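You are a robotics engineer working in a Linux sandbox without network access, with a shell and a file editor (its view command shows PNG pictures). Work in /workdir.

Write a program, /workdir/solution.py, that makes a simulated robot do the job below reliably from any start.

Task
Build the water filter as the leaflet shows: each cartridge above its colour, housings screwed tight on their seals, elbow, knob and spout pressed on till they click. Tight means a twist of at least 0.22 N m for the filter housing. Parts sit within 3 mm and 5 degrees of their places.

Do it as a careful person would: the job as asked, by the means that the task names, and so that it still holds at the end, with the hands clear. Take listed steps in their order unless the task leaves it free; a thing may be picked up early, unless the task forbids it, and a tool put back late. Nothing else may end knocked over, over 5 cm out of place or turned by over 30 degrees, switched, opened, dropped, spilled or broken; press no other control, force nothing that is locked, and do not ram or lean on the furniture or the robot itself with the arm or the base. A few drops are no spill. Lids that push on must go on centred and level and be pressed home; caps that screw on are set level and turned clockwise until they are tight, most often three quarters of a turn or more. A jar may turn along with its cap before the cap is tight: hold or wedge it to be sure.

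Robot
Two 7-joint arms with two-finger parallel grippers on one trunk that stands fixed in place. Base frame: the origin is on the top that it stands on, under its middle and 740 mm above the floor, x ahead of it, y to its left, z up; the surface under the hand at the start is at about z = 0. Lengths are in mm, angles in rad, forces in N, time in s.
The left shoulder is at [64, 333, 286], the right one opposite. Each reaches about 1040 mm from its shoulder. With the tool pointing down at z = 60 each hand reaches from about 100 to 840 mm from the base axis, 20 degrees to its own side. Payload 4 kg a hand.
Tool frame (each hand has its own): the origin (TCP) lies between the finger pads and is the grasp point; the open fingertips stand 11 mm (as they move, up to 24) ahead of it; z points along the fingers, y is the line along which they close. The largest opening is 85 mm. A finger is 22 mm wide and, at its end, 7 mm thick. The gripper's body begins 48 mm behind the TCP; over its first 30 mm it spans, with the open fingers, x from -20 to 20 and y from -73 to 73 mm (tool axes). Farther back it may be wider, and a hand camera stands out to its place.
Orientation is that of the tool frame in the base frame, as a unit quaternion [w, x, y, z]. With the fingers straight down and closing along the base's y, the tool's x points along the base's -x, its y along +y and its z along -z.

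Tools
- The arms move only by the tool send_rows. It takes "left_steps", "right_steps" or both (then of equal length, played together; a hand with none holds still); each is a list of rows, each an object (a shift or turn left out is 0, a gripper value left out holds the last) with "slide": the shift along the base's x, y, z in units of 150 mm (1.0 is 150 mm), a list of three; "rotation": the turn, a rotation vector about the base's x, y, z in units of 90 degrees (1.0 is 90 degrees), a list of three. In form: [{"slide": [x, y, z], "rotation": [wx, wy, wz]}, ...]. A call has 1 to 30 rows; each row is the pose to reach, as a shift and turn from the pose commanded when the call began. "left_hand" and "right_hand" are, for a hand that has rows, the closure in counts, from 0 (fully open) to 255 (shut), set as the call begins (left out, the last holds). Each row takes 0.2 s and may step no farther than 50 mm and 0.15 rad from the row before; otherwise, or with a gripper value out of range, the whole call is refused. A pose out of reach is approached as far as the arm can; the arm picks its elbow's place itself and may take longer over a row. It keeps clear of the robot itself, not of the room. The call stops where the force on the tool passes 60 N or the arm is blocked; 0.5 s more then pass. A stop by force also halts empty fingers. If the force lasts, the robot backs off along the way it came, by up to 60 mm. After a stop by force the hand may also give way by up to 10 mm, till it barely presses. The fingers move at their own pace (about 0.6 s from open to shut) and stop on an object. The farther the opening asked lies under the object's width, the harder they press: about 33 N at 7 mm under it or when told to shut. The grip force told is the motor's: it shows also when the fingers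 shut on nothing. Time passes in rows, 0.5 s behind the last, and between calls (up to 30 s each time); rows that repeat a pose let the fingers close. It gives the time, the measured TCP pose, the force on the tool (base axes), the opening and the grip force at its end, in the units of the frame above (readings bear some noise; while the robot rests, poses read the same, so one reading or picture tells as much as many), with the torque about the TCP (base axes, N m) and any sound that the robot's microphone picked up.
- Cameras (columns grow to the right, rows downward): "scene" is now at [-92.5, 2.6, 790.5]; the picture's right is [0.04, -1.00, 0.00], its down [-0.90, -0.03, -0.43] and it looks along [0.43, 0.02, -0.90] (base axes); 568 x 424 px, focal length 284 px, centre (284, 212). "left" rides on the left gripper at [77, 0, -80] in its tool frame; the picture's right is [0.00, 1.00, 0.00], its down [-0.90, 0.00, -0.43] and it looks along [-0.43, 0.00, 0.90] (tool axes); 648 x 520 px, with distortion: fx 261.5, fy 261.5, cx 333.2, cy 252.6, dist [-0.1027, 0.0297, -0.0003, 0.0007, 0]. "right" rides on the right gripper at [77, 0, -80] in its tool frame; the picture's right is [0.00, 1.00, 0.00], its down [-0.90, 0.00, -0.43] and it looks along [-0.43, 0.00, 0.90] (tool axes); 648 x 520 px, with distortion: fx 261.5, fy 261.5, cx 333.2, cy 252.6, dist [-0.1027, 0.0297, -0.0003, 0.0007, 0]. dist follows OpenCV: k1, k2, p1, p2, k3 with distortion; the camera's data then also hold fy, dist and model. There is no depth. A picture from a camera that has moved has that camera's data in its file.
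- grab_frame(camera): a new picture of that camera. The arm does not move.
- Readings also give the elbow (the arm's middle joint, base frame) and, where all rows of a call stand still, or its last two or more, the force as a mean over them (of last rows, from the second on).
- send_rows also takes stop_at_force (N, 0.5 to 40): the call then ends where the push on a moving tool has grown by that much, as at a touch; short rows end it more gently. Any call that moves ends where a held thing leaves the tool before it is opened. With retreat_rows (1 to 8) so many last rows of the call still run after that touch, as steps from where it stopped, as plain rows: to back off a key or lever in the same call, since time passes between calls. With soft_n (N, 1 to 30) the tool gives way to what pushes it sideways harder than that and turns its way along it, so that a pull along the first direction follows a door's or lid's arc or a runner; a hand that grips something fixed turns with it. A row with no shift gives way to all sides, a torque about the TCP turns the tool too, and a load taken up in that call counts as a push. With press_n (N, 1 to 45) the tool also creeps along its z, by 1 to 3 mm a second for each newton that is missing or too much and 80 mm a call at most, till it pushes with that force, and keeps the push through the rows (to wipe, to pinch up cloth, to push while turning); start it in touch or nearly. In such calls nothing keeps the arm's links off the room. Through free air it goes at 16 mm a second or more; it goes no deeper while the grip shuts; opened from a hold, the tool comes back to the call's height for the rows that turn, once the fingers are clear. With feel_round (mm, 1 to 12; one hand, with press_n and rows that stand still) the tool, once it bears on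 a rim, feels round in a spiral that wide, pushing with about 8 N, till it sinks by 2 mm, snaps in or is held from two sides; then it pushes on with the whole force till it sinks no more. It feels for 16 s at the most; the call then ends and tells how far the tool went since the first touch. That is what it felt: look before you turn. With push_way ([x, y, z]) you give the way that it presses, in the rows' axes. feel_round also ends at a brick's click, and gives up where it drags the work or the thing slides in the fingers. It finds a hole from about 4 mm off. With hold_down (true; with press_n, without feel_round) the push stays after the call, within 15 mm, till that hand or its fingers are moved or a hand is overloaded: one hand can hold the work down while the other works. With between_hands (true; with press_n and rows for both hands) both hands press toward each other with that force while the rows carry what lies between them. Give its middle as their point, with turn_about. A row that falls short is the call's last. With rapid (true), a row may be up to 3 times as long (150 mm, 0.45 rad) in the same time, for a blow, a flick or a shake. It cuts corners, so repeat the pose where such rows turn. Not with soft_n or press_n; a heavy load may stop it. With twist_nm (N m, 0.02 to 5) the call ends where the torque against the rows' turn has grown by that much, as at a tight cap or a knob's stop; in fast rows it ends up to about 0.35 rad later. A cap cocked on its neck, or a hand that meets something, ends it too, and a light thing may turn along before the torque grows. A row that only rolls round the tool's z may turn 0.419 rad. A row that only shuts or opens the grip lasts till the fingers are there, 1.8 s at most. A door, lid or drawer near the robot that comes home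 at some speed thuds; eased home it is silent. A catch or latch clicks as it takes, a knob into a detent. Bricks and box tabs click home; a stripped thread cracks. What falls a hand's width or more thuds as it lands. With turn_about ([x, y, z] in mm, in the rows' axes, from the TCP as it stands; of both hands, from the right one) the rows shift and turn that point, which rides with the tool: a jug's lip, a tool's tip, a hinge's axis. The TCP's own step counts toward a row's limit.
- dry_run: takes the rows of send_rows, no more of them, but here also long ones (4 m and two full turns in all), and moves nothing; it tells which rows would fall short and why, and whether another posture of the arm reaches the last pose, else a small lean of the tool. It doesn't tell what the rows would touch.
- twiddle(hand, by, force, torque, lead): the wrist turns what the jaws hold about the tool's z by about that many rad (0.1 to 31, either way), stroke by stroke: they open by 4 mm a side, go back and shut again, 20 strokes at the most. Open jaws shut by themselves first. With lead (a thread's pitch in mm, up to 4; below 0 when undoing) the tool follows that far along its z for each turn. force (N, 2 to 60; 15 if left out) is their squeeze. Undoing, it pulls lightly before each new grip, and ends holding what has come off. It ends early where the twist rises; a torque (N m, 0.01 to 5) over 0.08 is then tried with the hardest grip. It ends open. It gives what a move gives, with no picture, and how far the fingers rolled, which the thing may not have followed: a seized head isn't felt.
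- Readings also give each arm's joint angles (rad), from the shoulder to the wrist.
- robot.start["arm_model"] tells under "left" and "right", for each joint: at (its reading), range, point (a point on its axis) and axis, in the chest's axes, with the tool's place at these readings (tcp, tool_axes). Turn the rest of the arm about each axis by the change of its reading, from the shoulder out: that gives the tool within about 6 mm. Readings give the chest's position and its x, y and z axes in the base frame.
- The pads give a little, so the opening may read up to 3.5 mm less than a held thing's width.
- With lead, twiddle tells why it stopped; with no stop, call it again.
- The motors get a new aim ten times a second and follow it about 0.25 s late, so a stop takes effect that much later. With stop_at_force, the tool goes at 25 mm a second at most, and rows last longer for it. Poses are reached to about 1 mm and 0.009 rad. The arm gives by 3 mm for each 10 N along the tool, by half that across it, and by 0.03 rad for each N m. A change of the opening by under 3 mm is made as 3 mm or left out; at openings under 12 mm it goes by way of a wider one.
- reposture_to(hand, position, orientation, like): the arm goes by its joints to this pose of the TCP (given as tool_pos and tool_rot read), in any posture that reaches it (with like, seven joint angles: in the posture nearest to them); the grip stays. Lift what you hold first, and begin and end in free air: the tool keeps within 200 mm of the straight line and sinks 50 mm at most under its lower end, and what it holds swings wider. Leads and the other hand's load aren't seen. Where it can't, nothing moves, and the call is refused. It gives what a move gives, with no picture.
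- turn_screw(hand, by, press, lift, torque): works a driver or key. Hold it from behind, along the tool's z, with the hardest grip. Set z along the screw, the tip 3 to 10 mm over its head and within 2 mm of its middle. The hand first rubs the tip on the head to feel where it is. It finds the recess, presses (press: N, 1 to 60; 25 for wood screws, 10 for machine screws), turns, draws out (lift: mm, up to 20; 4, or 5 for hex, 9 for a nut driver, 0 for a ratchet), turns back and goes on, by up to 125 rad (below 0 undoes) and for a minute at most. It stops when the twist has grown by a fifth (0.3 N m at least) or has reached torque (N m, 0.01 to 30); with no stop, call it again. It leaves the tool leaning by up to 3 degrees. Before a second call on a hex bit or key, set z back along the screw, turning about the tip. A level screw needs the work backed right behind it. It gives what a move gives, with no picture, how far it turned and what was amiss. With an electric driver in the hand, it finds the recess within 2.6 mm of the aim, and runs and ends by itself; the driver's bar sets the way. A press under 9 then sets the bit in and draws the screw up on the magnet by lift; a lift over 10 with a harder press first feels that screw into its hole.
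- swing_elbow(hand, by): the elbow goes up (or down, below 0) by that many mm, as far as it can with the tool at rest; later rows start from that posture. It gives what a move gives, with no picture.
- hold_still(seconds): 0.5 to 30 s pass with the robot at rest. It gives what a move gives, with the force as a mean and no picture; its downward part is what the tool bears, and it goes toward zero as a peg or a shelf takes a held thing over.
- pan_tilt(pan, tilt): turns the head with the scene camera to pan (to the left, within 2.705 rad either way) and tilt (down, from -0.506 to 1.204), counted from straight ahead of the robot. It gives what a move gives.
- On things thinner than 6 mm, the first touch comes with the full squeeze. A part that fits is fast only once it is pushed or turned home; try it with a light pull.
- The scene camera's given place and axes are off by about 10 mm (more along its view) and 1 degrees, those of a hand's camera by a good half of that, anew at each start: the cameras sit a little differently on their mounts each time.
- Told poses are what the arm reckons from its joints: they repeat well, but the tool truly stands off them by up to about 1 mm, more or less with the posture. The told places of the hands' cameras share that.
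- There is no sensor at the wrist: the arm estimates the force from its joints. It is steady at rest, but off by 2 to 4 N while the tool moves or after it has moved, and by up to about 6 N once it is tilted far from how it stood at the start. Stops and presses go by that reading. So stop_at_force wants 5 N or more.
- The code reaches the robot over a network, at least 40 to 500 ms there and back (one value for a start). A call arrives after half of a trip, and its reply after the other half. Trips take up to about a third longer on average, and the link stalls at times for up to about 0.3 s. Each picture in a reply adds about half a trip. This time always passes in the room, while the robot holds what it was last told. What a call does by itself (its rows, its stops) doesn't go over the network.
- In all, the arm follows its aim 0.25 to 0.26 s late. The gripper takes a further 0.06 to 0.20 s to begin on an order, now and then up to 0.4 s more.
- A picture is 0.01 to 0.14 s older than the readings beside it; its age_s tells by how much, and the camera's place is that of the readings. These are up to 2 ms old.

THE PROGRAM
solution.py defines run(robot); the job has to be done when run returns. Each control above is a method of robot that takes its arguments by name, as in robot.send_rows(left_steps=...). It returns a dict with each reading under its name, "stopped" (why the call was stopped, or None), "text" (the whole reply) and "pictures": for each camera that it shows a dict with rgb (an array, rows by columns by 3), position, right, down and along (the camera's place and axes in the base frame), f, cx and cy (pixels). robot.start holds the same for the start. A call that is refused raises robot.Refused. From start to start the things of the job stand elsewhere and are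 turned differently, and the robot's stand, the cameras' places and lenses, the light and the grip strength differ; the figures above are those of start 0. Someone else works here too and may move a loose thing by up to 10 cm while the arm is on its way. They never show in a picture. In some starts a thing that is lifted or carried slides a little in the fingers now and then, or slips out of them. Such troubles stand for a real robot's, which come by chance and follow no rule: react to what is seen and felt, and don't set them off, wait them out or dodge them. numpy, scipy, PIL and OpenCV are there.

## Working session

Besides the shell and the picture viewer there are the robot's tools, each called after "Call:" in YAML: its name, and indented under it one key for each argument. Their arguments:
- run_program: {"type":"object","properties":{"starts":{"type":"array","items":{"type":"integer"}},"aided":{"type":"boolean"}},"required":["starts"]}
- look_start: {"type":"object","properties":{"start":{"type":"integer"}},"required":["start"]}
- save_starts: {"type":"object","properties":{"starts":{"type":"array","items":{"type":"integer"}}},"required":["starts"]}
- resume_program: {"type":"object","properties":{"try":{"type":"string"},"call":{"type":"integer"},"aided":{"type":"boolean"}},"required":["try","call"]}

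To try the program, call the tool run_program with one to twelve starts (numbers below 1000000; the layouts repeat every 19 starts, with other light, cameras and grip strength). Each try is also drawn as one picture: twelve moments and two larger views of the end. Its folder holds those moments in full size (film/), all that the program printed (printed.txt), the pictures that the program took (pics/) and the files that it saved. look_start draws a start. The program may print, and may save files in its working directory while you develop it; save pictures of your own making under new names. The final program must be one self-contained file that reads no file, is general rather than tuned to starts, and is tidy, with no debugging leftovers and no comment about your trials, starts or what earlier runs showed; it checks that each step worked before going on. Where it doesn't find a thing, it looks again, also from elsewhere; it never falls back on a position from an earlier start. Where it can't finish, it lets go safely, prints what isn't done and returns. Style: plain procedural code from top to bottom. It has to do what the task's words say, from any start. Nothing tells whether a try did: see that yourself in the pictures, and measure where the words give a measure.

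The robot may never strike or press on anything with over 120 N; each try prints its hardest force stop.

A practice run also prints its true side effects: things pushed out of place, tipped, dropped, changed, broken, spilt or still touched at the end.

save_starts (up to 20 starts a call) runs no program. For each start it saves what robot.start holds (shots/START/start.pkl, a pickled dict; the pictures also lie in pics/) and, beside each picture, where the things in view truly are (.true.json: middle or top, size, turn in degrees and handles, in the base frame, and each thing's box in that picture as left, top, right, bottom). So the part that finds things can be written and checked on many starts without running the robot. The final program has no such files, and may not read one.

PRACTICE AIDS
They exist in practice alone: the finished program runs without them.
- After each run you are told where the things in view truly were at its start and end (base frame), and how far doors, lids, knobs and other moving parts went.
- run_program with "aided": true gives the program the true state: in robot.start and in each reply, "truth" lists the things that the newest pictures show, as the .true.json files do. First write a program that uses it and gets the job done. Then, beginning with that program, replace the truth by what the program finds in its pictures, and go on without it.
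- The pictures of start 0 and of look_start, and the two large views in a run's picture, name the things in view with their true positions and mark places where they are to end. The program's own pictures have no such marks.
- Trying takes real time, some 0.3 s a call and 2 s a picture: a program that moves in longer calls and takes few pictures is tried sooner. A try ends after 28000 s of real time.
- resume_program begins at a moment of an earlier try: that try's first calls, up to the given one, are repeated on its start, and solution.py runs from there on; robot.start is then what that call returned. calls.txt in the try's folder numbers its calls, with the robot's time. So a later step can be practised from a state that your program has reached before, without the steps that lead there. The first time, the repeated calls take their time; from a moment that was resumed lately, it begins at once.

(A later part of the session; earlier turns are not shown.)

```bash
cd /workdir/dev; cat src/10_shapes.py src/20_arms.py
```

```text
"""Builds the water filter: seals, cartridges, housings, knob, elbow and spout, in the leaflet's order.

Lengths are in mm. A pose is a 4 x 4 matrix. A part's own frame has its origin at the end that goes
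down and z up along its axis; x points along the elbow's branch and the spout's hook.
"""
from types import SimpleNamespace

import cv2
import numpy as np
from scipy import ndimage
from scipy.spatial.transform import Rotation

HANDS = ("left", "right")
UP = np.array([0.0, 0.0, 1.0])
S = SimpleNamespace()  # what the robot knows in the current run


class Setback(Exception):
    """A step that did not work and may be tried again."""


# ---------------------------------------------------------------- poses

def shift(x=0.0, y=0.0, z=0.0):
    pose = np.eye(4)
    pose[:3, 3] = x, y, z
    return pose


def turn(axis, degrees):
    pose = np.eye(4)
    pose[:3, :3] = Rotation.from_euler(axis, degrees, degrees=True).as_matrix()
    return pose


def twist(six):
    """The pose for a shift and a rotation vector, the latter in hundredths of a radian."""
    pose = shift(*six[:3])
    pose[:3, :3] = cv2.Rodrigues(np.asarray(six[3:6], float) / 100)[0]
    return pose


def inverse(pose):
    return np.linalg.inv(pose)


def place(pose, points):
    return points @ np.swapaxes(pose[..., :3, :3], -1, -2) + pose[..., None, :3, 3]


def unit(vector):
    return vector / (np.linalg.norm(vector, axis=-1, keepdims=True) + 1e-12)


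def frame_along(origin, axis):
    """A frame with z along the axis and x level."""
    z = unit(np.asarray(axis, float))
    x = unit(np.cross(UP, z)) if abs(z[2]) < 0.999 else unit(np.array([1.0, 0, 0]) - z[0] * z)
    pose = shift(*origin)
    pose[:3, :3] = np.c_[x, np.cross(z, x), z]
    return pose


def heading(vector):
    return np.degrees(np.arctan2(vector[1], vector[0]))


def angle_between(a, b):
    return np.degrees(np.arccos(np.clip(unit(a) @ unit(b), -1, 1)))


# ---------------------------------------------------------------- shapes

def turned(profile, pose=np.eye(4), sides=40):
    """A convex piece turned from (radius, height) pairs: its hull points and a cylinder round it."""
    a = np.arange(sides) * 2 * np.pi / sides
    points = np.vstack([np.c_[r * np.cos(a), r * np.sin(a), np.full(sides, z)] for r, z in profile])
    radius, (low, high) = max(r for r, _ in profile), (profile[0][1], profile[-1][1])
    return SimpleNamespace(points=place(pose, points), pose=pose @ shift(z=(low + high) / 2),
                           half=np.array([radius, (high - low) / 2]))


def rod(a, b, radius, sides=20):
    a, b = np.array(a, float), np.array(b, float)
    return turned([(radius, 0), (radius, np.linalg.norm(b - a))], frame_along(a, b - a), sides)


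def block(low, high, pose=np.eye(4)):
    corners = np.stack(np.meshgrid(*zip(low, high)), -1).reshape(-1, 3).astype(float)
    return SimpleNamespace(points=place(pose, corners), pose=pose @ shift(*corners.mean(0)),
                           half=np.subtract(high, low) / 2)


def chain(points, radius):
    return [rod(a, b, radius, 12) for a, b in zip(points, points[1:])]


HOOK = [(25.5 - 25.5 * np.cos(a), 0, 97 + 25.5 * np.sin(a)) for a in np.linspace(0, np.pi, 9)]
LOOP = [(24 * np.cos(a), 24 * np.sin(a), 2.5) for a in np.linspace(0, 2 * np.pi, 17)]
SHAPES = {
    "seal": chain(LOOP, 2.5),
    "cartridge": [turned([(16, 0), (16, 80)])],
    "housing": [turned([(27, 0), (27, 18)]), turned([(24.5, 18), (24.5, 82), (22, 89), (16, 92)])],
    "knob": [turned([(13, 0), (13, 21.5), (11.5, 23)])],
    "elbow": [turned([(4, 0), (4.7, 1), (4.7, 13)], sides=20), turned([(8.5, 13), (8.5, 39.5), (6, 42)]),
              rod((0, 0, 32.5), (26, 0, 32.5), 6.4)],
    "spout": [turned([(4, 0), (4.7, 1), (4.7, 13)], sides=20), turned([(11, 13), (11, 43)]),
              *chain([(0, 0, 43), *HOOK, (51, 0, 87)], 4.3)],
}

# The base's frame lies on the table under its middle: x to the back, y towards the inlet.
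DECK, NECK_TOP = 34.0, 50.0
NECKS = (85.0, 0.0, -85.0)
INLET, STEM, OUTLET = (0.0, 143.0), (-24.0, -143.0), (24.0, -143.0)
SHAPES["base"] = [block((-45, -165, 0), (45, 165, DECK)),
                  *[rod((0, y, DECK), (0, y, NECK_TOP), 21.5) for y in NECKS],
                  rod((*INLET, DECK), (*INLET, 50), 11.4, 40), rod((*OUTLET, DECK), (*OUTLET, 50), 11.4, 40),
                  rod((*STEM, DECK), (*STEM, 50), 4)]

# The seal board has two rails under each seal, and at each end a socket that a stem can stand in.
STANDS, STAND_TOP, RAIL_TOP, STEM_LENGTH = (150.0, -150.0), 24.0, 16.0, 13.0
SHAPES["board"] = [block((-34, -170, 0), (34, 170, 6)),
                   *[rod((0, y, 6), (0, y, STAND_TOP), 12, 40) for y in STANDS],
                   *[block((x - 2.5, y - 28, 6), (x + 2.5, y + 28, RAIL_TOP)) for x in (-9.5, 9.5) for y in NECKS]]


def depth_field(piece, pose, points):
    """The signed distance of the points from a piece of a thing that has this pose."""
    own = pose @ piece.pose
    local = (points - own[:3, 3]) @ own[:3, :3]
    if len(piece.half) == 2:
        local = np.stack([np.hypot(local[..., 0], local[..., 1]), local[..., 2]], -1)
    out = np.abs(local) - piece.half
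    return np.linalg.norm(np.maximum(out, 0), axis=-1) + np.minimum(out.max(-1), 0)


def balls_of(kind):
    """Spheres (x, y, z, radius) that roughly fill a part."""
    balls = []
    for piece in SHAPES[kind]:
        radius, half = piece.half
        reach = max(half - 0.6 * radius, 0)
        for z in np.linspace(-reach, reach, int(2 * reach / radius) + 2):
            balls.append([*place(piece.pose, np.array([[0, 0, z]]))[0], radius])
    return np.array(balls)


# ---------------------------------------------------------------- the arms

OPEN = 85.0
TRUNK = [rod((0, 0, 0), (0, 0, 90), 50), block((-100, -27, 86), (73, 27, 110)),
         rod((0, 0, 100), (-110, 0, 760), 32), rod((-110, 0, 700), (-110, 0, 900), 100),
         *[rod((60, y, 0), (60, y, 330), 54) for y in (330, -330)]]
BESIDE = {hand: [rod((60, y, 250), (60, y, 1000), 72)] for hand, y in zip(HANDS, (-330, 330))}  # the other arm, parked


def tip_reach(width):
    """How far the fingertips stand ahead of the tool's origin at an opening."""
    return np.sqrt(57.15 ** 2 - (width / 2 - 4.9) ** 2) - 32


def finger_balls(width):
    """Spheres in the tool's frame that fill both fingers with their links."""
    y, z = width / 2, tip_reach(width)
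    one = [(x, y + t, z, 0) for x in (-11, 11) for t in (0, 7)]
    one += [(x, y + 3.5, z - d, 3.5) for x in (-7.5, 0, 7.5) for d in (3.5, 12, 22, 33)]
    one += [(0, y + 8, z - d, 7) for d in (12, 22, 32)]
    one += [(x, y + t, z - d, 9) for x in (-7, 7) for t, d in ((9, 44), (24, 50))]
    one += [(x, (y + 24) * (1 - k) + 60 * k, (z - 50) * (1 - k) - 82 * k, 10) for x in (-6, 6) for k in (0.5, 1)]
    one += [(x, (y + 9) / 2 + 6, (z - 44) / 2 - 38, 9) for x in (-11, 11)]
    one = np.array(one)
    return np.vstack([one, one * [1, -1, 1, 1]])


HAND_BALLS = np.array([(0, y, -64, 17) for y in (-16, 0, 16)] + [(0, y, -86, 21) for y in (-25, 25)]
                      + [(0, 0, z, 41) for z in (-120, -155, -190, -225, -260)]
                      + [(-43, y, z, 17) for y in (-7, 7) for z in (-93, -106)]
                      + [(80, 0, -97, 26), (50, 0, -112, 12)] + [(60, y, -153, 21) for y in (-28, 0, 28)], float)


def hand_balls(width):
    return np.vstack([finger_balls(width), HAND_BALLS])


def learn_arm(model, chest):
    axes = unit(np.array(model["axis"], float))
    cross = np.array([np.cross(np.eye(3), axis) for axis in axes])
    tool = shift(*(np.array(model["tcp"]) + chest))
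    tool[:3, :3] = Rotation.from_matrix(np.array(model["tool_axes"]).T).as_matrix()
    return SimpleNamespace(at=np.array(model["at"]), axes=axes, cross=cross, tool=tool,
                           points=np.array(model["point"]) + chest, limits=np.array(model["range"]))


def forward(hand, joints):
    """Tool poses, joint places and joint axes for rows of joint angles."""
    arm = S.arms[hand]
    change = np.atleast_2d(joints) - arm.at
    pose = np.tile(np.eye(4), (len(change), 1, 1))
    points, axes = [], []
    for i, (k, point) in enumerate(zip(arm.cross, arm.points)):
        points.append(pose[:, :3, :3] @ point + pose[:, :3, 3])
        axes.append(pose[:, :3, :3] @ arm.axes[i])
        a = change[:, i, None, None]
        step = np.eye(3) + np.sin(a) * k + (1 - np.cos(a)) * (k @ k)
        pose[:, :3, :3] = pose[:, :3, :3] @ step
        pose[:, :3, 3] = points[-1] - pose[:, :3, :3] @ point
    return pose @ arm.tool, np.stack(points, 1), np.stack(axes, 1)


def converge(hand, joints, goals, rounds):
    """Moves rows of joint angles the least way to the goal poses; also gives what is left, in mm."""
    for k in range(rounds + 1):
        tool, points, axes = forward(hand, joints)
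        spin = 0.5 * np.cross(tool[:, :3, :3], goals[..., :3, :3], axis=-2).sum(-1)
        error = np.c_[(goals[..., :3, 3] - tool[:, :3, 3]) / 1000, spin]
        if k == rounds:
            return joints, np.linalg.norm(error, axis=1) * 1000
        jac = np.concatenate([np.cross(axes, tool[:, None, :3, 3] - points) / 1000, axes], 2)
        gain = np.linalg.solve(np.swapaxes(jac, 1, 2) @ jac + 1e-5 * np.eye(6), error[..., None])
        joints = joints + np.clip((jac @ gain)[..., 0], -0.3, 0.3)


def zyz_angles(rot):
    """Both sets of z-y-z angles of rotation matrices."""
    first = np.stack([np.arctan2(rot[..., 1, 2], rot[..., 0, 2]), np.arccos(np.clip(rot[..., 2, 2], -1, 1)),
                      np.arctan2(rot[..., 2, 1], -rot[..., 2, 0])], -1)
    second = np.stack([first[..., 0] + np.pi, -first[..., 1], first[..., 2] + np.pi], -1)
    return first, second


def postures(hand, goals):
    """Joint angles that reach the goal poses with the elbow swung to several places, and their goals' numbers."""
    tool, points, axes = (v[0] for v in forward(hand, np.zeros(7)))
    shoulder = np.r_[points[0, :2], points[1, 2]]
    upper, fore, reach = np.diff([points[1, 2], points[3, 2], points[5, 2], tool[2, 3]])
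    swings = np.radians([0, -20, 20, -40, 40, -62, 62, -85, 85])
    index, swing = np.repeat(np.arange(len(goals)), len(swings)), np.tile(swings, len(goals))[:, None]
    span = goals[index, :3, 3] - reach * goals[index, :3, 2] - shoulder
    far = np.linalg.norm(span, axis=1, keepdims=True)
    keep = (far[:, 0] > 235) & (far[:, 0] < upper + fore - 8)
    index, swing, far, along = index[keep], swing[keep], far[keep], unit(span[keep])
    side = unit(np.cross(UP, along))
    out = np.cross(along, side) * np.cos(swing) + side * np.sin(swing)
    cos = (upper ** 2 + far ** 2 - fore ** 2) / (2 * upper * far)
    z3, y3 = cos * along + np.sqrt(1 - cos ** 2) * out, np.cross(out, along)
    z4 = unit(far * along - upper * z3)
    bend = np.arccos((z3 * z4).sum(1, keepdims=True))
    wrist = np.stack([np.cross(y3, z4), y3, z4], 1) @ goals[index, :3, :3] @ tool[:3, :3].T
    rows = np.vstack([np.c_[a, bend, b] for a in zyz_angles(np.stack([np.cross(y3, z3), y3, z3], 2))
                      for b in zyz_angles(wrist)])
    rows = (rows * np.sign(axes.sum(1)) + np.pi) % (2 * np.pi) - np.pi
    index = np.tile(index, 4)
    keep = joint_room(hand, rows) > -0.05
    if not keep.any():
        return rows[keep], index[keep]
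    rows, left = converge(hand, rows[keep], goals[index[keep]], 4)
    return rows[left < 1], index[keep][left < 1]


def joint_room(hand, joints):
    """How far the nearest joint is from its stop, in rad."""
    limits = S.arms[hand].limits
    return np.minimum(joints - limits[:, 0], limits[:, 1] - joints).min(-1)


def arm_balls(points, axes):
    """Centres and radii of spheres that fill the upper arm and the forearm."""
    k = np.array([0.3, 0.5, 0.7, 0.88])[:, None]
    shoulder, elbow, wrist = points[:, 1, None], points[:, 3, None], points[:, 5, None]
    sides = np.array([-1.0, 1.0])[:, None]
    centres = [shoulder + k * (elbow - shoulder), elbow + 28 * sides * axes[:, 3, None],
               elbow + k * (wrist - elbow), wrist + 20 * sides * axes[:, 5, None]]
    return np.concatenate(centres, 1), np.array([54] * 4 + [52] * 2 + [50, 46, 44, 44] + [42] * 2, float)


def other_hand(hand):
    return HANDS[1 - HANDS.index(hand)]


def tool_pose(hand):
    w, x, y, z = S.read[hand + "_tool_rot"]
    pose = shift(*S.read[hand + "_tool_pos"])
    pose[:3, :3] = Rotation.from_quat([x, y, z, w]).as_matrix()
    return pose


def joints_of(hand):
    return np.array(S.read[hand + "_joint angles"])


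def width_of(hand):
    return S.read[hand + "_grip_width"]


# ---------------------------------------------------------------- keeping clear

FAR = 40.0  # gaps wider than this are all the same
CEILING = 1150.0  # a lamp hangs over the table


def gap_to_pieces(pieces, pose, centres, radii, gap):
    """Lowers the spheres' gaps to their distances from the pieces."""
    corners = place(pose, np.vstack([piece.points for piece in pieces]))
    reach = (radii + FAR)[:, None]
    near = np.flatnonzero(((centres > corners.min(0) - reach) & (centres < corners.max(0) + reach)).all(1))
    if len(near):
        for piece in pieces:
            gap[near] = np.minimum(gap[near], depth_field(piece, pose, centres[near]) - radii[near])


def room_gap(centres, radii, skip=None, table=True):
    """The least gap, for each row of spheres, to the table, the room and all things but the skipped one."""
    shape = centres.shape[:-1]
    centres, radii = centres.reshape(-1, 3), np.broadcast_to(radii, shape).ravel()
    gap = np.minimum(FAR, np.minimum(S.wall - centres[:, 1], CEILING - centres[:, 2]) - radii)
    if table:
        gap = np.minimum(gap, centres[:, 2] - radii)
    if S.furniture:
        gap_to_pieces(S.furniture, np.eye(4), centres, radii, gap)
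    if S.clutter is not None:
        cells = ((centres - S.clutter.origin) / S.clutter.cell).T
        near = np.flatnonzero(((cells >= 0) & (cells <= np.array(S.clutter.field.shape)[:, None] - 1)).all(0))
        gap[near] = np.minimum(gap[near], ndimage.map_coordinates(S.clutter.field, cells[:, near], order=1) - radii[near])
    for thing in S.things:
        if thing is not skip and thing.pose is not None:
            gap_to_pieces(SHAPES[thing.kind], thing.pose, centres, radii, gap)
    return gap.reshape(shape).min(-1)


def trunk_gap(centres, radii, limbs=()):
    """The least gap, for each row of spheres, to the trunk, the arms' feet and these limbs."""
    shape = centres.shape[:-1]
    centres, radii = centres.reshape(-1, 3), np.broadcast_to(radii, shape).ravel()
    gap = np.full(len(radii), FAR)
    for piece in (*TRUNK, *limbs):
        gap_to_pieces([piece], np.eye(4), centres, radii, gap)
    return gap.reshape(shape).min(-1)


def limbs_of(hand):
    """Rods that cover an arm as it stands now."""
    tool, points, _ = (v[0] for v in forward(hand, joints_of(hand)))
    ends = [*points[[1, 3, 5]], tool[:3, 3]]
    return ([rod(a, b, radius, 6) for a, b, radius in zip(ends, ends[1:], (70, 70, 100))]
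            + [rod(point - 70 * UP, point + 70 * UP, 70, 6) for point in ends[:3]])


def limb_gap(hand, joints, others):
    """The least gap of the arm's links, and of the hand to its own upper arm."""
    tool, points, axes = forward(hand, joints)
    centres, radii = arm_balls(points, axes)
    grip = place(tool, HAND_BALLS[:, :3])
    own = np.linalg.norm(grip[:, :, None] - centres[:, None, :4], axis=-1) - HAND_BALLS[:, 3, None] - radii[:4]
    return np.minimum.reduce([room_gap(centres, radii), trunk_gap(centres[:, 1:], radii[1:], others), own.min((1, 2))])


def hand_gap(tools, balls, others):
    centres = place(tools, balls[:, :3])
    return np.minimum(room_gap(centres, balls[:, 3]), trunk_gap(centres, balls[:, 3], others))


def carried_balls(hand):
    """Spheres in the tool's frame for the hand as it is now, with what it holds."""
    balls, held = hand_balls(width_of(hand)), S.held[hand]
    if held:
        own = balls_of(held.kind)
        balls = np.vstack([balls, np.c_[place(held.in_hand, own[:, :3]), own[:, 3]]])
    return balls


def best_posture(hand, ways, costs, spare=0.15):
    """Picks one of several ways, each a list of tool poses to pass in straight lines, and a posture for it.

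    Gives the way's number, the joint angles at its first pose and the total cost, or None.
    """
    ways = np.array(ways)
    rows, index = postures(hand, ways[:, 0])
    if not len(rows):
        return None
    now, score = rows, np.array(costs, float)[index]
    room, gap = joint_room(hand, rows), limb_gap(hand, rows, BESIDE[hand])
    keep = (room > spare) & (gap > 8)
    rows, now, index, score, room, gap = (v[keep] for v in (rows, now, index, score, room, gap))
    bent = np.abs(now[:, 5])
    for leg in range(1, ways.shape[1]):
        if not len(rows):
            return None
        for k in (1 / 3, 2 / 3, 1):
            now, left = converge(hand, now, ways[index, leg - 1] * (1 - k) + ways[index, leg] * k, 2)
            room = np.minimum(room, np.where(left < 2, joint_room(hand, now), -1))
            bent = np.minimum(bent, np.abs(now[:, 5]))
        gap = np.minimum(gap, limb_gap(hand, now, BESIDE[hand]))
    score = (score + 6 * np.maximum(0.45 - room, 0) + 0.08 * np.maximum(30 - gap, 0) + 5 * np.maximum(0.4 - bent, 0)
             + 0.25 * np.linalg.norm(rows - joints_of(hand), axis=1) + 0.5 * np.abs(rows[:, 1])
             + 1.5 * np.maximum(0.7 - now[:, 3], 0))
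    score[(room < spare) | (gap < 8)] = np.inf
    if not len(score) or not np.isfinite(score.min()):
        return None
    best = np.argmin(score)
    return index[best], rows[best], score[best]


# ---------------------------------------------------------------- moving

def call(name, **arguments):
    reply = getattr(S.robot, name)(**arguments)
    S.read.update({key: value for key, value in reply.items() if key != "pictures"})
    return reply


def send(hand, rows, width=None, **options):
    """Sends rows of (shift in mm, rotation vector in rad), with an opening in mm."""
    options[hand + "_steps"] = [{"slide": [float(v) / 150 for v in slide], "rotation": [float(v) * 2 / np.pi for v in spin]}
                                for slide, spin in rows]
    if width is not None:
        options[hand + "_hand"] = int(np.clip(round((OPEN + 0.2 - width) * 3), 0, 255))
    return call("send_rows", **options)


def stand_still(count):
    return [(np.zeros(3), np.zeros(3))] * count


def glide(hand, goal, step=20.0, **options):
    """Moves the tool in a straight line."""
    now = tool_pose(hand)
    slide, spin = goal[:3, 3] - now[:3, 3], Rotation.from_matrix(goal[:3, :3] @ now[:3, :3].T).as_rotvec()
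    count = int(np.clip(np.ceil(max(np.linalg.norm(slide) / step, np.linalg.norm(spin) / 0.1)), 1, 30))
    return send(hand, [(slide * k / count, spin * k / count) for k in range(1, count + 1)], **options)


def set_width(hand, width):
    return send(hand, stand_still(1), width)


def leg_gap(hand, start, end, balls, others):
    """The gaps along a straight way in joint space."""
    count = int(np.abs(end - start).max() / 0.04) + 2
    rows = np.linspace(start, end, count)
    return np.minimum(limb_gap(hand, rows, others), hand_gap(forward(hand, rows)[0], balls, others))


def find_route(hand, start, end):
    """Joint angles to pass between two postures, so that nothing is touched."""
    balls, others = carried_balls(hand), limbs_of(other_hand(hand))
    ends = [leg_gap(hand, q, q, balls, others)[0] for q in (start, end)]

    def free(a, b):
        gaps = leg_gap(hand, a, b, balls, others)
        rows = np.linspace(a, b, len(gaps))
        need = [gap - 2 + 20 * np.abs(rows - q).max(1) for gap, q in zip(ends, (start, end))]
        return (gaps >= np.minimum.reduce([*need, np.full(len(gaps), 20.0)])).all()

    if free(start, end):
        return [end]
    trees = [[[start]], [[end]]]
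    for tree, q in zip(trees, (start, end)):
        pose = forward(hand, q)[0]
        for rise in ((0, 0, 70), (0, -30, 140), (-40, -60, 220)):
            via = converge(hand, q[None], shift(*rise) @ pose, 6)[0][0]
            if joint_room(hand, via) > 0.05 and free(tree[-1][-1], via):
                tree.append(tree[-1] + [via])
    pairs = sorted(((a, b) for a in trees[0] for b in trees[1]), key=lambda pair: len(pair[0]) + len(pair[1]))
    for a, b in pairs[1:]:
        if free(a[-1], b[-1]):
            return a[1:] + b[::-1]
    limits = S.arms[hand].limits
    for attempt in range(400):
        mix = S.dice.random()
        via = start * mix + end * (1 - mix) + S.dice.normal(0, 0.25 + attempt / 400, 7)
        via = np.clip(via, limits[:, 0] + 0.1, limits[:, 1] - 0.1)
        if leg_gap(hand, via, via, balls, others)[0] < 25:
            continue
        links = []
        for tree in trees:
            nearest = sorted(tree, key=lambda path: np.linalg.norm(path[-1] - via) + 0.3 * len(path))[:2]
            links.append(next((path for path in nearest if free(path[-1], via)), None))
            if links[-1]:
                tree.append(links[-1] + [via])
        if all(links):
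            return links[0][1:] + [via] + links[1][::-1]
    raise Setback(f"no clear way for the {hand} arm")


def swing_to(hand, joints, pose=None, depth=0):
    """Goes straight through joint space, in pieces along which the tool stays near a straight line."""
    rows = np.linspace(joints_of(hand), joints, 13)
    tools = forward(hand, rows)[0]
    points = tools[:, :3, 3]
    bulge = np.linalg.norm(points - np.linspace(points[0], points[-1], 13), axis=1).max()
    if bulge < 150 and points[:, 2].min() > points[[0, -1], 2].min() - 30:
        goal = tools[-1] if pose is None else pose
        x, y, z, w = Rotation.from_matrix(goal[:3, :3]).as_quat()
        try:
            reply = call("reposture_to", hand=hand, position=[float(v) for v in goal[:3, 3]],
                         orientation=[float(v) for v in (w, x, y, z)], like=[float(v) for v in joints])
            if reply["stopped"]:
                raise Setback(reply["stopped"])
            return
        except S.robot.Refused as refusal:
            if depth >= 3:
                raise Setback(str(refusal))
    swing_to(hand, rows[6], None, depth + 1)
    swing_to(hand, joints, pose, depth + 1)


def follow_route(hand, joints, pose=None):
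    route = find_route(hand, joints_of(hand), joints)
    for via in route[:-1]:
        swing_to(hand, via)
    swing_to(hand, joints, pose)


def park(hand):
    """Raises an arm upright, out of the other arm's way and out of the head's view."""
    now, limits = joints_of(hand), S.arms[hand].limits
    if forward(hand, now)[1][0, 5, 2] > 930:
        return
    steps = np.linspace(-2.4, 2.4, 9)
    rows = np.array([[now[0] + a, 0.04 * np.sign(now[1]), now[2] + b, 0.6, now[4] + c, bend, now[6]]
                     for a in steps for b in steps[2:-2] for c in steps[2:-2] for bend in (-1.3, 1.3)])
    rows = np.clip(rows, limits[:, 0] + 0.2, limits[:, 1] - 0.2)
    others, tools = limbs_of(other_hand(hand)), forward(hand, rows)[0]
    gap = np.minimum(limb_gap(hand, rows, others), hand_gap(tools, carried_balls(hand), others))
    inward = np.maximum(200 - tools[:, 1, 3] * (1 if hand == "left" else -1), 0)
    cost = np.linalg.norm(rows - now, axis=1) + 0.3 * (FAR - gap) + 0.01 * inward + 0.02 * np.maximum(900 - tools[:, 2, 3], 0)
    follow_route(hand, rows[np.argmin(cost)])


def travel(hand, joints, pose):
    park(other_hand(hand))
    follow_route(hand, joints, pose)


def go_to_one_of(hand, poses, costs=None):
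    """Takes the tool to the best of some poses that is clear, and tells which it was, or None."""
    poses = np.array(poses)
    costs = np.zeros(len(poses)) if costs is None else np.array(costs, float)
    gaps = hand_gap(poses, carried_balls(hand), BESIDE[hand])
    clear = np.flatnonzero(gaps > 15)
    found = len(clear) and best_posture(hand, poses[clear, None], costs[clear] + 0.03 * (FAR - gaps[clear]))
    if not found:
        return None
    travel(hand, found[1], poses[clear[found[0]]])
    return clear[found[0]]
```

```bash
cd /workdir/dev; cat src/40_plan.py aid.py mk.sh wrap.py t1.py
```

```text
# ---------------------------------------------------------------- choosing grips

ROUND = ("seal", "cartridge", "housing", "knob")
RISE = {"seal": 35, "cartridge": 40, "housing": 105, "knob": 35, "elbow": 35, "spout": 35}  # start of the way down
STEEPEST = {"seal": 0, "cartridge": 55, "housing": 0, "knob": 20, "elbow": 0, "spout": 75}  # tilt of the last grip
LYING = {"cartridge": (40, 16.3, 0), "housing": (46, 26, 1.9), "knob": (11.5, 13.2, 0),  # middle, its height, pitch
         "elbow": (21, 8.5, 0), "spout": (60, 9.4, 4)}
# Ways to take a part: the point on it (x, z), its width there, how far that point lies from the pads' middle
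# and from their tips, the fingers' tilts from its axis, the hand's turns round its axis, and a cost.
ALL_ROUND, ACROSS, ASKEW = tuple(range(0, 360, 30)), (90, 270), (75, 105, 255, 285)
TAKES = {
    "seal": [((0, 2.5), 5, 0, 2.2, (0,), ALL_ROUND, 0)],
    "cartridge": [((0, 68), 33, 0, 14, (0, 20), ALL_ROUND, 0), ((0, 60), 33, 0, 10, (40, 55, 70, 90), ALL_ROUND, 0)],
    "housing": [((0, 76), 49, 0, 13, (0,), ALL_ROUND, 0), ((0, 62), 49, 0, 12, (35, 45, 60, 75), ALL_ROUND + ASKEW, 0),
                ((0, 48), 49, 0, 13, (90,), ALL_ROUND + ASKEW, 0)],
    "knob": [((0, 14), 26, 0, 8, (0, 20), ALL_ROUND, 0), ((0, 13), 26, 2, 5, (45, 60), ALL_ROUND, 0.5),
             ((0, 12), 26, 0, 8, (90,), ALL_ROUND, 1)],
    "elbow": [((8.75, 32.5), 34.5, 0, 12, (0,), ACROSS, 0), ((0, 30), 17, 0, 10, (0,), (0, 180), 0.5),
              ((8.75, 32.5), 34.5, 6, 4.5, (45, 65), ACROSS, 0), ((8.75, 32.5), 34.5, 0, 6.5, (90,), ACROSS, 0)],
    "spout": [((0, 28), 22, 4, 5.5, (45,), ACROSS, 0), ((0, 28), 22, 2, 5.5, (60,), ACROSS, 0),
              ((0, 28), 22, 0, 6.5, (75,), ACROSS, 0), ((0, 28), 22, 0, 9, (90,), ACROSS, 0),
              ((0, 30), 22, 0, 8, (50, 70), (0, 30, 60, 120, 150, 210, 240, 300, 330), 1)],
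}


def grip_families(kind):
    """Lists of grips; those in one list differ only by a turn round a round part's axis."""
    families = []
    for (x, z), width, aside, bite, tilts, turns, cost in TAKES[kind]:
        for tilt in tilts:
            for flip in (0, 180) if tilt or kind == "seal" else (0,):
                hold = (shift(y=22.5 if kind == "seal" else 0) @ turn("y", 180 - tilt)
                        @ shift(aside, 0, bite - tip_reach(width)) @ turn("z", flip))
                grips = [SimpleNamespace(tool=shift(x, 0, z) @ turn("z", a) @ hold, width=width, tilt=tilt,
                                         cost=cost + tilt / 45) for a in turns]
                families += [grips] if kind in ROUND else [[grip] for grip in grips]
    return sorted(families, key=lambda grips: grips[0].cost)


def back(tools, distance):
    return tools @ shift(z=-distance)


def grip_gap(hand, thing, tools, width, opening):
    """The least gap round the hand as it comes to these poses, or leaves them, with that opening."""
    if thing.kind == "seal":
        tools = shift(z=5) @ tools
    wide, shut = hand_balls(opening), finger_balls(width)
    floor = np.minimum(*[(place(tools, balls[:, :3])[..., 2] - balls[:, 3]).min(-1) for balls in (wide, shut)])
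    gap = np.where(floor > 1, FAR, -1.0)
    for distance in (0, 20, 45):
        alive = np.flatnonzero(gap > 0)
        if len(alive):
            centres = place(back(tools[alive], distance), wide[:, :3])
            gap[alive] = np.minimum.reduce([gap[alive], room_gap(centres, wide[:, 3], thing, table=False),
                                            trunk_gap(centres, wide[:, 3], BESIDE[hand])])
    return gap


def choose_pick(hand, thing, pose, grips):
    """The best of these grips on a part that rests at this pose."""
    tools = pose @ np.array([grip.tool for grip in grips])
    width, lying = grips[0].width, abs(pose[2, 2]) < 0.7
    allowed = (tools[:, 2, 2] < 0.1) & (np.abs(tools[:, 2, 1]) < (0.3 if lying else 0.2))
    costs, openings = np.full(len(grips), np.inf), np.zeros(len(grips))
    for spare, extra in ((13, 0),) if thing.kind == "seal" else ((24, 0), (15, 0.5), (9, 1.5)):
        if allowed.any():
            gap = np.full(len(grips), -1.0)
            gap[allowed] = grip_gap(hand, thing, tools[allowed], width, width + spare)
            cost = np.where(gap > 1.5, extra + 0.3 * np.maximum(10 - gap, 0) + 3 * np.abs(tools[:, 2, 1]), np.inf)
            openings[cost < costs] = width + spare
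            costs = np.minimum(costs, cost)
    clear = np.flatnonzero(np.isfinite(costs))
    found = len(clear) and best_posture(hand, [[back(t, 50), t, shift(z=50) @ t] for t in tools[clear]], costs[clear])
    if not found:
        return None
    best = clear[found[0]]
    return SimpleNamespace(hand=hand, grip=grips[best], tool=tools[best], opening=openings[best], joints=found[1],
                           cost=found[2] + grips[best].cost)


def choose_put(hand, thing, in_hand, width, targets, costs):
    """The best of these target poses for a part that the hand holds in this way."""
    tools = np.array(targets) @ inverse(in_hand)
    gap = np.full(len(tools), -1.0)
    allowed = tools[:, 2, 2] < 0.1
    if allowed.any():
        gap[allowed] = grip_gap(hand, thing, tools[allowed], width, width + 9)
    clear = np.flatnonzero(gap > 1.5)
    ways = [[shift(z=RISE[thing.kind]) @ t, t, back(t, 50)] for t in tools[clear]]
    found = len(clear) and best_posture(hand, ways, np.array(costs)[clear] + 0.3 * np.maximum(10 - gap[clear], 0))
    if not found:
        return None
    best = clear[found[0]]
    return SimpleNamespace(index=best, target=targets[best], joints=found[1], cost=found[2])


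def choose_move(thing, pose, targets, costs=None, hands=HANDS, steepest=90):
    """The cheapest way for one hand to take a part from this pose to one of the targets."""
    costs = np.zeros(len(targets)) if costs is None else costs
    best = None
    for grips in grip_families(thing.kind):
        if grips[0].tilt > steepest or best and grips[0].cost + 1.5 > best.cost:
            continue
        for hand in hands:
            pick = choose_pick(hand, thing, pose, grips)
            put = pick and choose_put(hand, thing, inverse(pick.grip.tool), pick.grip.width, targets, costs)
            if put and (not best or pick.cost + put.cost < best.cost):
                best = SimpleNamespace(pick=pick, put=put, cost=pick.cost + put.cost)
    return best


def turned_round(pose, step=30):
    return [pose @ turn("z", a) for a in range(0, 360, step)]


def free_spots(thing, count=3):
    """Places on the table, apart from each other, with room all round and in easy reach."""
    x, y = (v.ravel() for v in np.meshgrid(np.arange(130, 520, 15.0), S.base.pose[1, 3] + np.arange(-400, 360, 15.0)))
    room = np.full(len(x), np.inf)
    for z in (5, 40, 110):
        centres = np.c_[x, y, np.full(len(x), z)][:, None]
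        gaps = [np.minimum(room_gap(centres, r, thing, table=False), trunk_gap(centres, r + 40)) for r in (0, FAR)]
        room = np.minimum(room, np.where(gaps[0] < FAR, gaps[0], FAR + gaps[1]))
    reach = np.array([np.hypot(x - 60, y - side) for side in (330, -330)])
    score = (room - 0.15 * np.maximum(reach - 620, 0).sum(0) - 0.2 * np.maximum(330 - reach, 0).sum(0)
             - 0.02 * np.linalg.norm(np.c_[x, y] - S.base.pose[:2, 3], axis=1))
    score[room < 45] = -np.inf
    spots = []
    while len(spots) < count and np.isfinite(score.max()):
        best = np.argmax(score)
        spots.append(shift(x[best], y[best]))
        score[np.hypot(x - x[best], y - y[best]) < 110] = -np.inf
    return spots


def lying(kind, side=1):
    """How a part lies on the table, with its middle over the origin and its top end towards x."""
    middle, height, pitch = LYING[kind]
    return shift(z=height) @ turn("y", 90 + pitch) @ turn("z", 90 * side) @ shift(z=-middle)


def rests(thing):
    """Where a part can be left between two grips: upright places, then lying ones. Each is a list of like poses."""
    spots = free_spots(thing)
    if thing.kind in ROUND:
        upright = [turned_round(spot) for spot in spots]
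    else:
        taken = [other.pose[:3, 3] for other in S.things if other.pose is not None and other is not thing]
        stands = [S.board.pose @ shift(0, y, STAND_TOP - STEM_LENGTH) for y in STANDS]
        upright = [[pose] for stand in stands for pose in turned_round(stand, 45)
                   if all(np.linalg.norm(stand[:3, 3] - point) > 15 for point in taken)]
    flat = [] if thing.kind == "seal" else [pose @ lying(thing.kind) for spot in spots for pose in turned_round(spot, 45)]
    return upright, [[pose @ turn("z", a) for a in ((0, 180) if thing.kind in ROUND else (0,))] for pose in flat]


def plan_next_move(thing, goals):
    """The first move on the cheapest way to one of the goals, by way of up to three resting places."""
    best = choose_move(thing, thing.pose, goals, steepest=STEEPEST[thing.kind])
    if best:
        best.last = True
    upright, flat = rests(thing)
    targets, costs, steepest = goals, np.zeros(len(goals)), STEEPEST[thing.kind]
    for level, places in enumerate((upright + flat * (thing.kind not in ROUND), flat, upright + flat), 1):
        if best and best.cost < 9 * level + 3:
            break
        onward = []
        for poses in sorted(places, key=lambda poses: S.dice.random())[:24]:
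            move = len(onward) < 6 and choose_move(thing, poses[0], targets, costs, steepest=steepest)
            if move:
                onward.append((poses, move.cost + 5))
        if not onward:
            continue
        targets = [pose for poses, _ in onward for pose in poses]
        costs, steepest = np.array([cost for poses, cost in onward for _ in poses]), 90
        move = choose_move(thing, thing.pose, targets, costs)
        if move and (not best or move.cost < best.cost):
            move.last, best = False, move
    if not best:
        raise Setback(f"no grip found for the {thing.name}")
    return best


# dev helpers: world from truth
np.set_printoptions(precision=2,suppress=True,linewidth=170)
DOWNP=turn('y',180)
def boot(robot):
    S.robot=robot; S.read=dict(robot.start); S.dice=np.random.default_rng(0)
    model=robot.start.get('arm_model') or __import__('pickle').load(open('/workdir/shots/0/start.pkl','rb'))['arm_model']
    S.arms={h:learn_arm(model[h],np.array([0,0,285.8])) for h in HANDS}
    S.held={h:None for h in HANDS}; S.things=[]; S.furniture=[]; S.clutter=None; S.wall=430; S.limbs=(None,None)
def truth_things(tr):
    out=[]
    for t in tr:
        n=t['name']; c=np.array(t['centre']); yaw=t['yaw']; k=None
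        if n=='filter base': k,p='base',shift(c[0],c[1])@turn('z',yaw+90)
        elif n=='seal board': k,p='board',shift(c[0],c[1])@turn('z',yaw+90)
        elif n=='housing seal': k,p='seal',shift(c[0],c[1],t['foot_top_z'][0])
        elif n.endswith(' cartridge') and 'tap' not in n: k,p='cartridge',shift(c[0],c[1],t['foot_top_z'][0])
        elif n=='valve knob': k,p='knob',shift(c[0],c[1],t['foot_top_z'][0])
        elif n=='filter housing':
            a=np.radians(yaw); b=np.radians(t['tilt']); ax=np.array([np.cos(a)*np.sin(b),np.sin(a)*np.sin(b),np.cos(b)]); k,p='housing',frame_along(c-46*ax,ax)
        elif n=='inlet elbow': k,p='elbow',shift(c[0],c[1],8.5)@turn('z',yaw)@turn('x',90)@shift(-8.75,0,-21)
        elif n=='swivel spout': k,p='spout',shift(c[0],c[1],9)@turn('z',yaw+77)@turn('x',93)@shift(-22,0,-65)
        elif n=='filter leaflet': S.furniture=[block((0,-210,0),(100,210,310),shift(c[0],c[1])@turn('z',yaw+90)@shift(-96)@turn('y',25))]
        if k: out.append(SimpleNamespace(kind=k,name=n,pose=p,in_hand=None))
    return out
def truth_world(robot):
    S.things=truth_things(robot.start['truth']); S.base=get('filter base')[0]; S.board=get('seal board')[0]; S.wall=S.base.pose[1,3]+430
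def get(n): return [t for t in S.things if n in t.name]
def snap(h):
    r=call('grab_frame',camera=h); return r
def tell(r,h,tag=''):
    print(tag,'t',S.read['clock'],'p',S.read[h+'_tool_pos'],'F',S.read[h+'_contact_force'],'T',S.read[h+'_torque'],'w',S.read[h+'_grip_width'],S.read[h+'_grip_force'],'|',r['stopped'],'|',r['text'].split('clock:')[0].strip(),[ (k,v) for k,v in r.items() if 'sound' in k or 'heard' in k])
def tr(r,n): return [(t['centre'],t['yaw'],t['tilt'],t['foot_top_z']) for t in r['truth'] if n in t['name']]
def top(p,z,yaw=0): return shift(p[0],p[1],z)@turn('z',yaw)@DOWNP
def tpose(r,t):
    c=[u for u in truth_things(r['truth']) if u.name==t.name]
    return c
def tru(h,n): return tr(snap(h),n)
def do_pick(t,p):
    h=p.hand; set_width(h,p.opening); travel(h,p.joints,back(p.tool,50)); glide(h,p.tool,10)
    tell(set_width(h,0),h,'grip'); t.in_hand=inverse(tool_pose(h))@t.pose; t.pose=None; S.held[h]=t
    glide(h,shift(z=60)@p.tool,10); print(tru(h,t.name))
def do_hover(t,h,put):
    tool=put.target@inverse(t.in_hand); travel(h,put.joints,shift(z=RISE[t.kind])@tool); print('hover',tru(h,t.name)); return tool
def do_release(t,h,target,w):
    set_width(h,w); t.pose=target; S.held[h]=None; glide(h,back(tool_pose(h),50),10); print('released',tru(h,t.name))
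def show(m): print('plan',m.pick.hand,'tilt',m.pick.grip.tilt,'z',m.pick.tool[:3,2],'x',m.pick.tool[:3,0],'open',m.pick.opening,'cost',round(m.pick.cost,1),round(m.put.cost,1),'put z',(m.put.target@m.pick.grip.tool)[:3,2]) if m else print('no plan')
def refresh(cams=('scene','left','right')):
    for c in cams:
        for u in truth_things(snap(c)['truth']):
            cand=[t for t in S.things if t.name==u.name and t.pose is not None]
            if not cand: continue
            d=[np.linalg.norm(t.pose[:3,3]-u.pose[:3,3]) for t in cand]
            if len(cand)==1 or min(d)<40: cand[int(np.argmin(d))].pose=u.pose
def start_truth(n):
    import json
    tr={}
    for c in ('scene','left','right'):
        for t in json.load(open(f'/workdir/shots/{n}/pics/000_{c}.true.json'))['things']: tr[(t['name'],tuple(t['centre']))]=t
    S.things=truth_things(list(tr.values())); S.base=get('filter base')[0]; S.board=get('seal board')[0]; S.wall=S.base.pose[1,3]+430
def stage(t,goals):
    while True:
        t0=time.time(); m=plan_next_move(t,goals); show(m); print('took',round(time.time()-t0,1),m.last,m.put.target[:3,3],m.put.target[:3,2]); h=m.pick.hand
        do_pick(t,m.pick); tool=do_hover(t,h,m.put)
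        if m.last: return h,tool,m
        glide(h,shift(z=18)@tool,10); tell(glide(h,shift(z=-4)@tool,2,stop_at_force=8),h,'down'); print(tru(h,t.name))
        if S.read[h+'_tool_pos'][2]>tool[2,3]+5: tell(send(h,stand_still(10),press_n=12,feel_round=5,push_way=[0,0,-1]),h,'feel'); print(tru(h,t.name))
        do_release(t,h,m.put.target,m.pick.grip.width+12)
        if t.kind in ROUND: refresh([h])
def setup(robot):
    boot(robot); start_truth(0); B=S.base.pose
    for i,t in enumerate(sorted(get('housing seal'),key=lambda t:-t.pose[1,3])): t.pose=B@shift(0,NECKS[i],DECK)
    for i,n in enumerate(('sediment','carbon','mineral')): get(n)[0].pose=B@shift(0,NECKS[i],DECK)
    return B
#!/bin/bash
# usage: mk.sh exp.py  -> solution.py = sources + dev helpers + experiment
cd /workdir; cat dev/src/*.py dev/aid.py dev/wrap.py $1 > solution.py
cat >> solution.py <<'X'

def run(robot):
    robot=Rec(robot)
    try: exp(robot)
    finally: robot.dump()
X
import pickle, time
class Rec:
    def __init__(s,robot,pics=True):
        s._r=robot; s.start=robot.start; s.Refused=robot.Refused; s.log=[dict(name='start',args={},out=robot.start)]; s.t0=time.time()
    def __getattr__(s,n):
        f=getattr(s._r,n)
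        def g(**k):
            t=time.time()
            try: r=f(**k)
            except s.Refused as e:
                s.log.append(dict(name=n,args=k,out=None,err=str(e))); raise
            s.log.append(dict(name=n,args=k,out=r,dt=time.time()-t)); return r
        return g
    def dump(s): pickle.dump(s.log,open('log.pkl','wb')); print('real time',round(time.time()-s.t0))
import glob,pickle,time,json,sys
src=''.join(open(f).read() for f in sorted(glob.glob('/workdir/dev/src/*.py')))+open('/workdir/dev/aid.py').read()
exec(src)
class R: pass
def load(n):
    r=R(); r.start=pickle.load(open(f'/workdir/shots/{n}/start.pkl','rb'))
    tr={}
    for c in ('scene','left','right'):
        for t in json.load(open(f'/workdir/shots/{n}/pics/000_{c}.true.json'))['things']: tr[(t['name'],tuple(t['centre']))]=t
    r.start['truth']=list(tr.values()); boot(r); truth_world(r); return r
```

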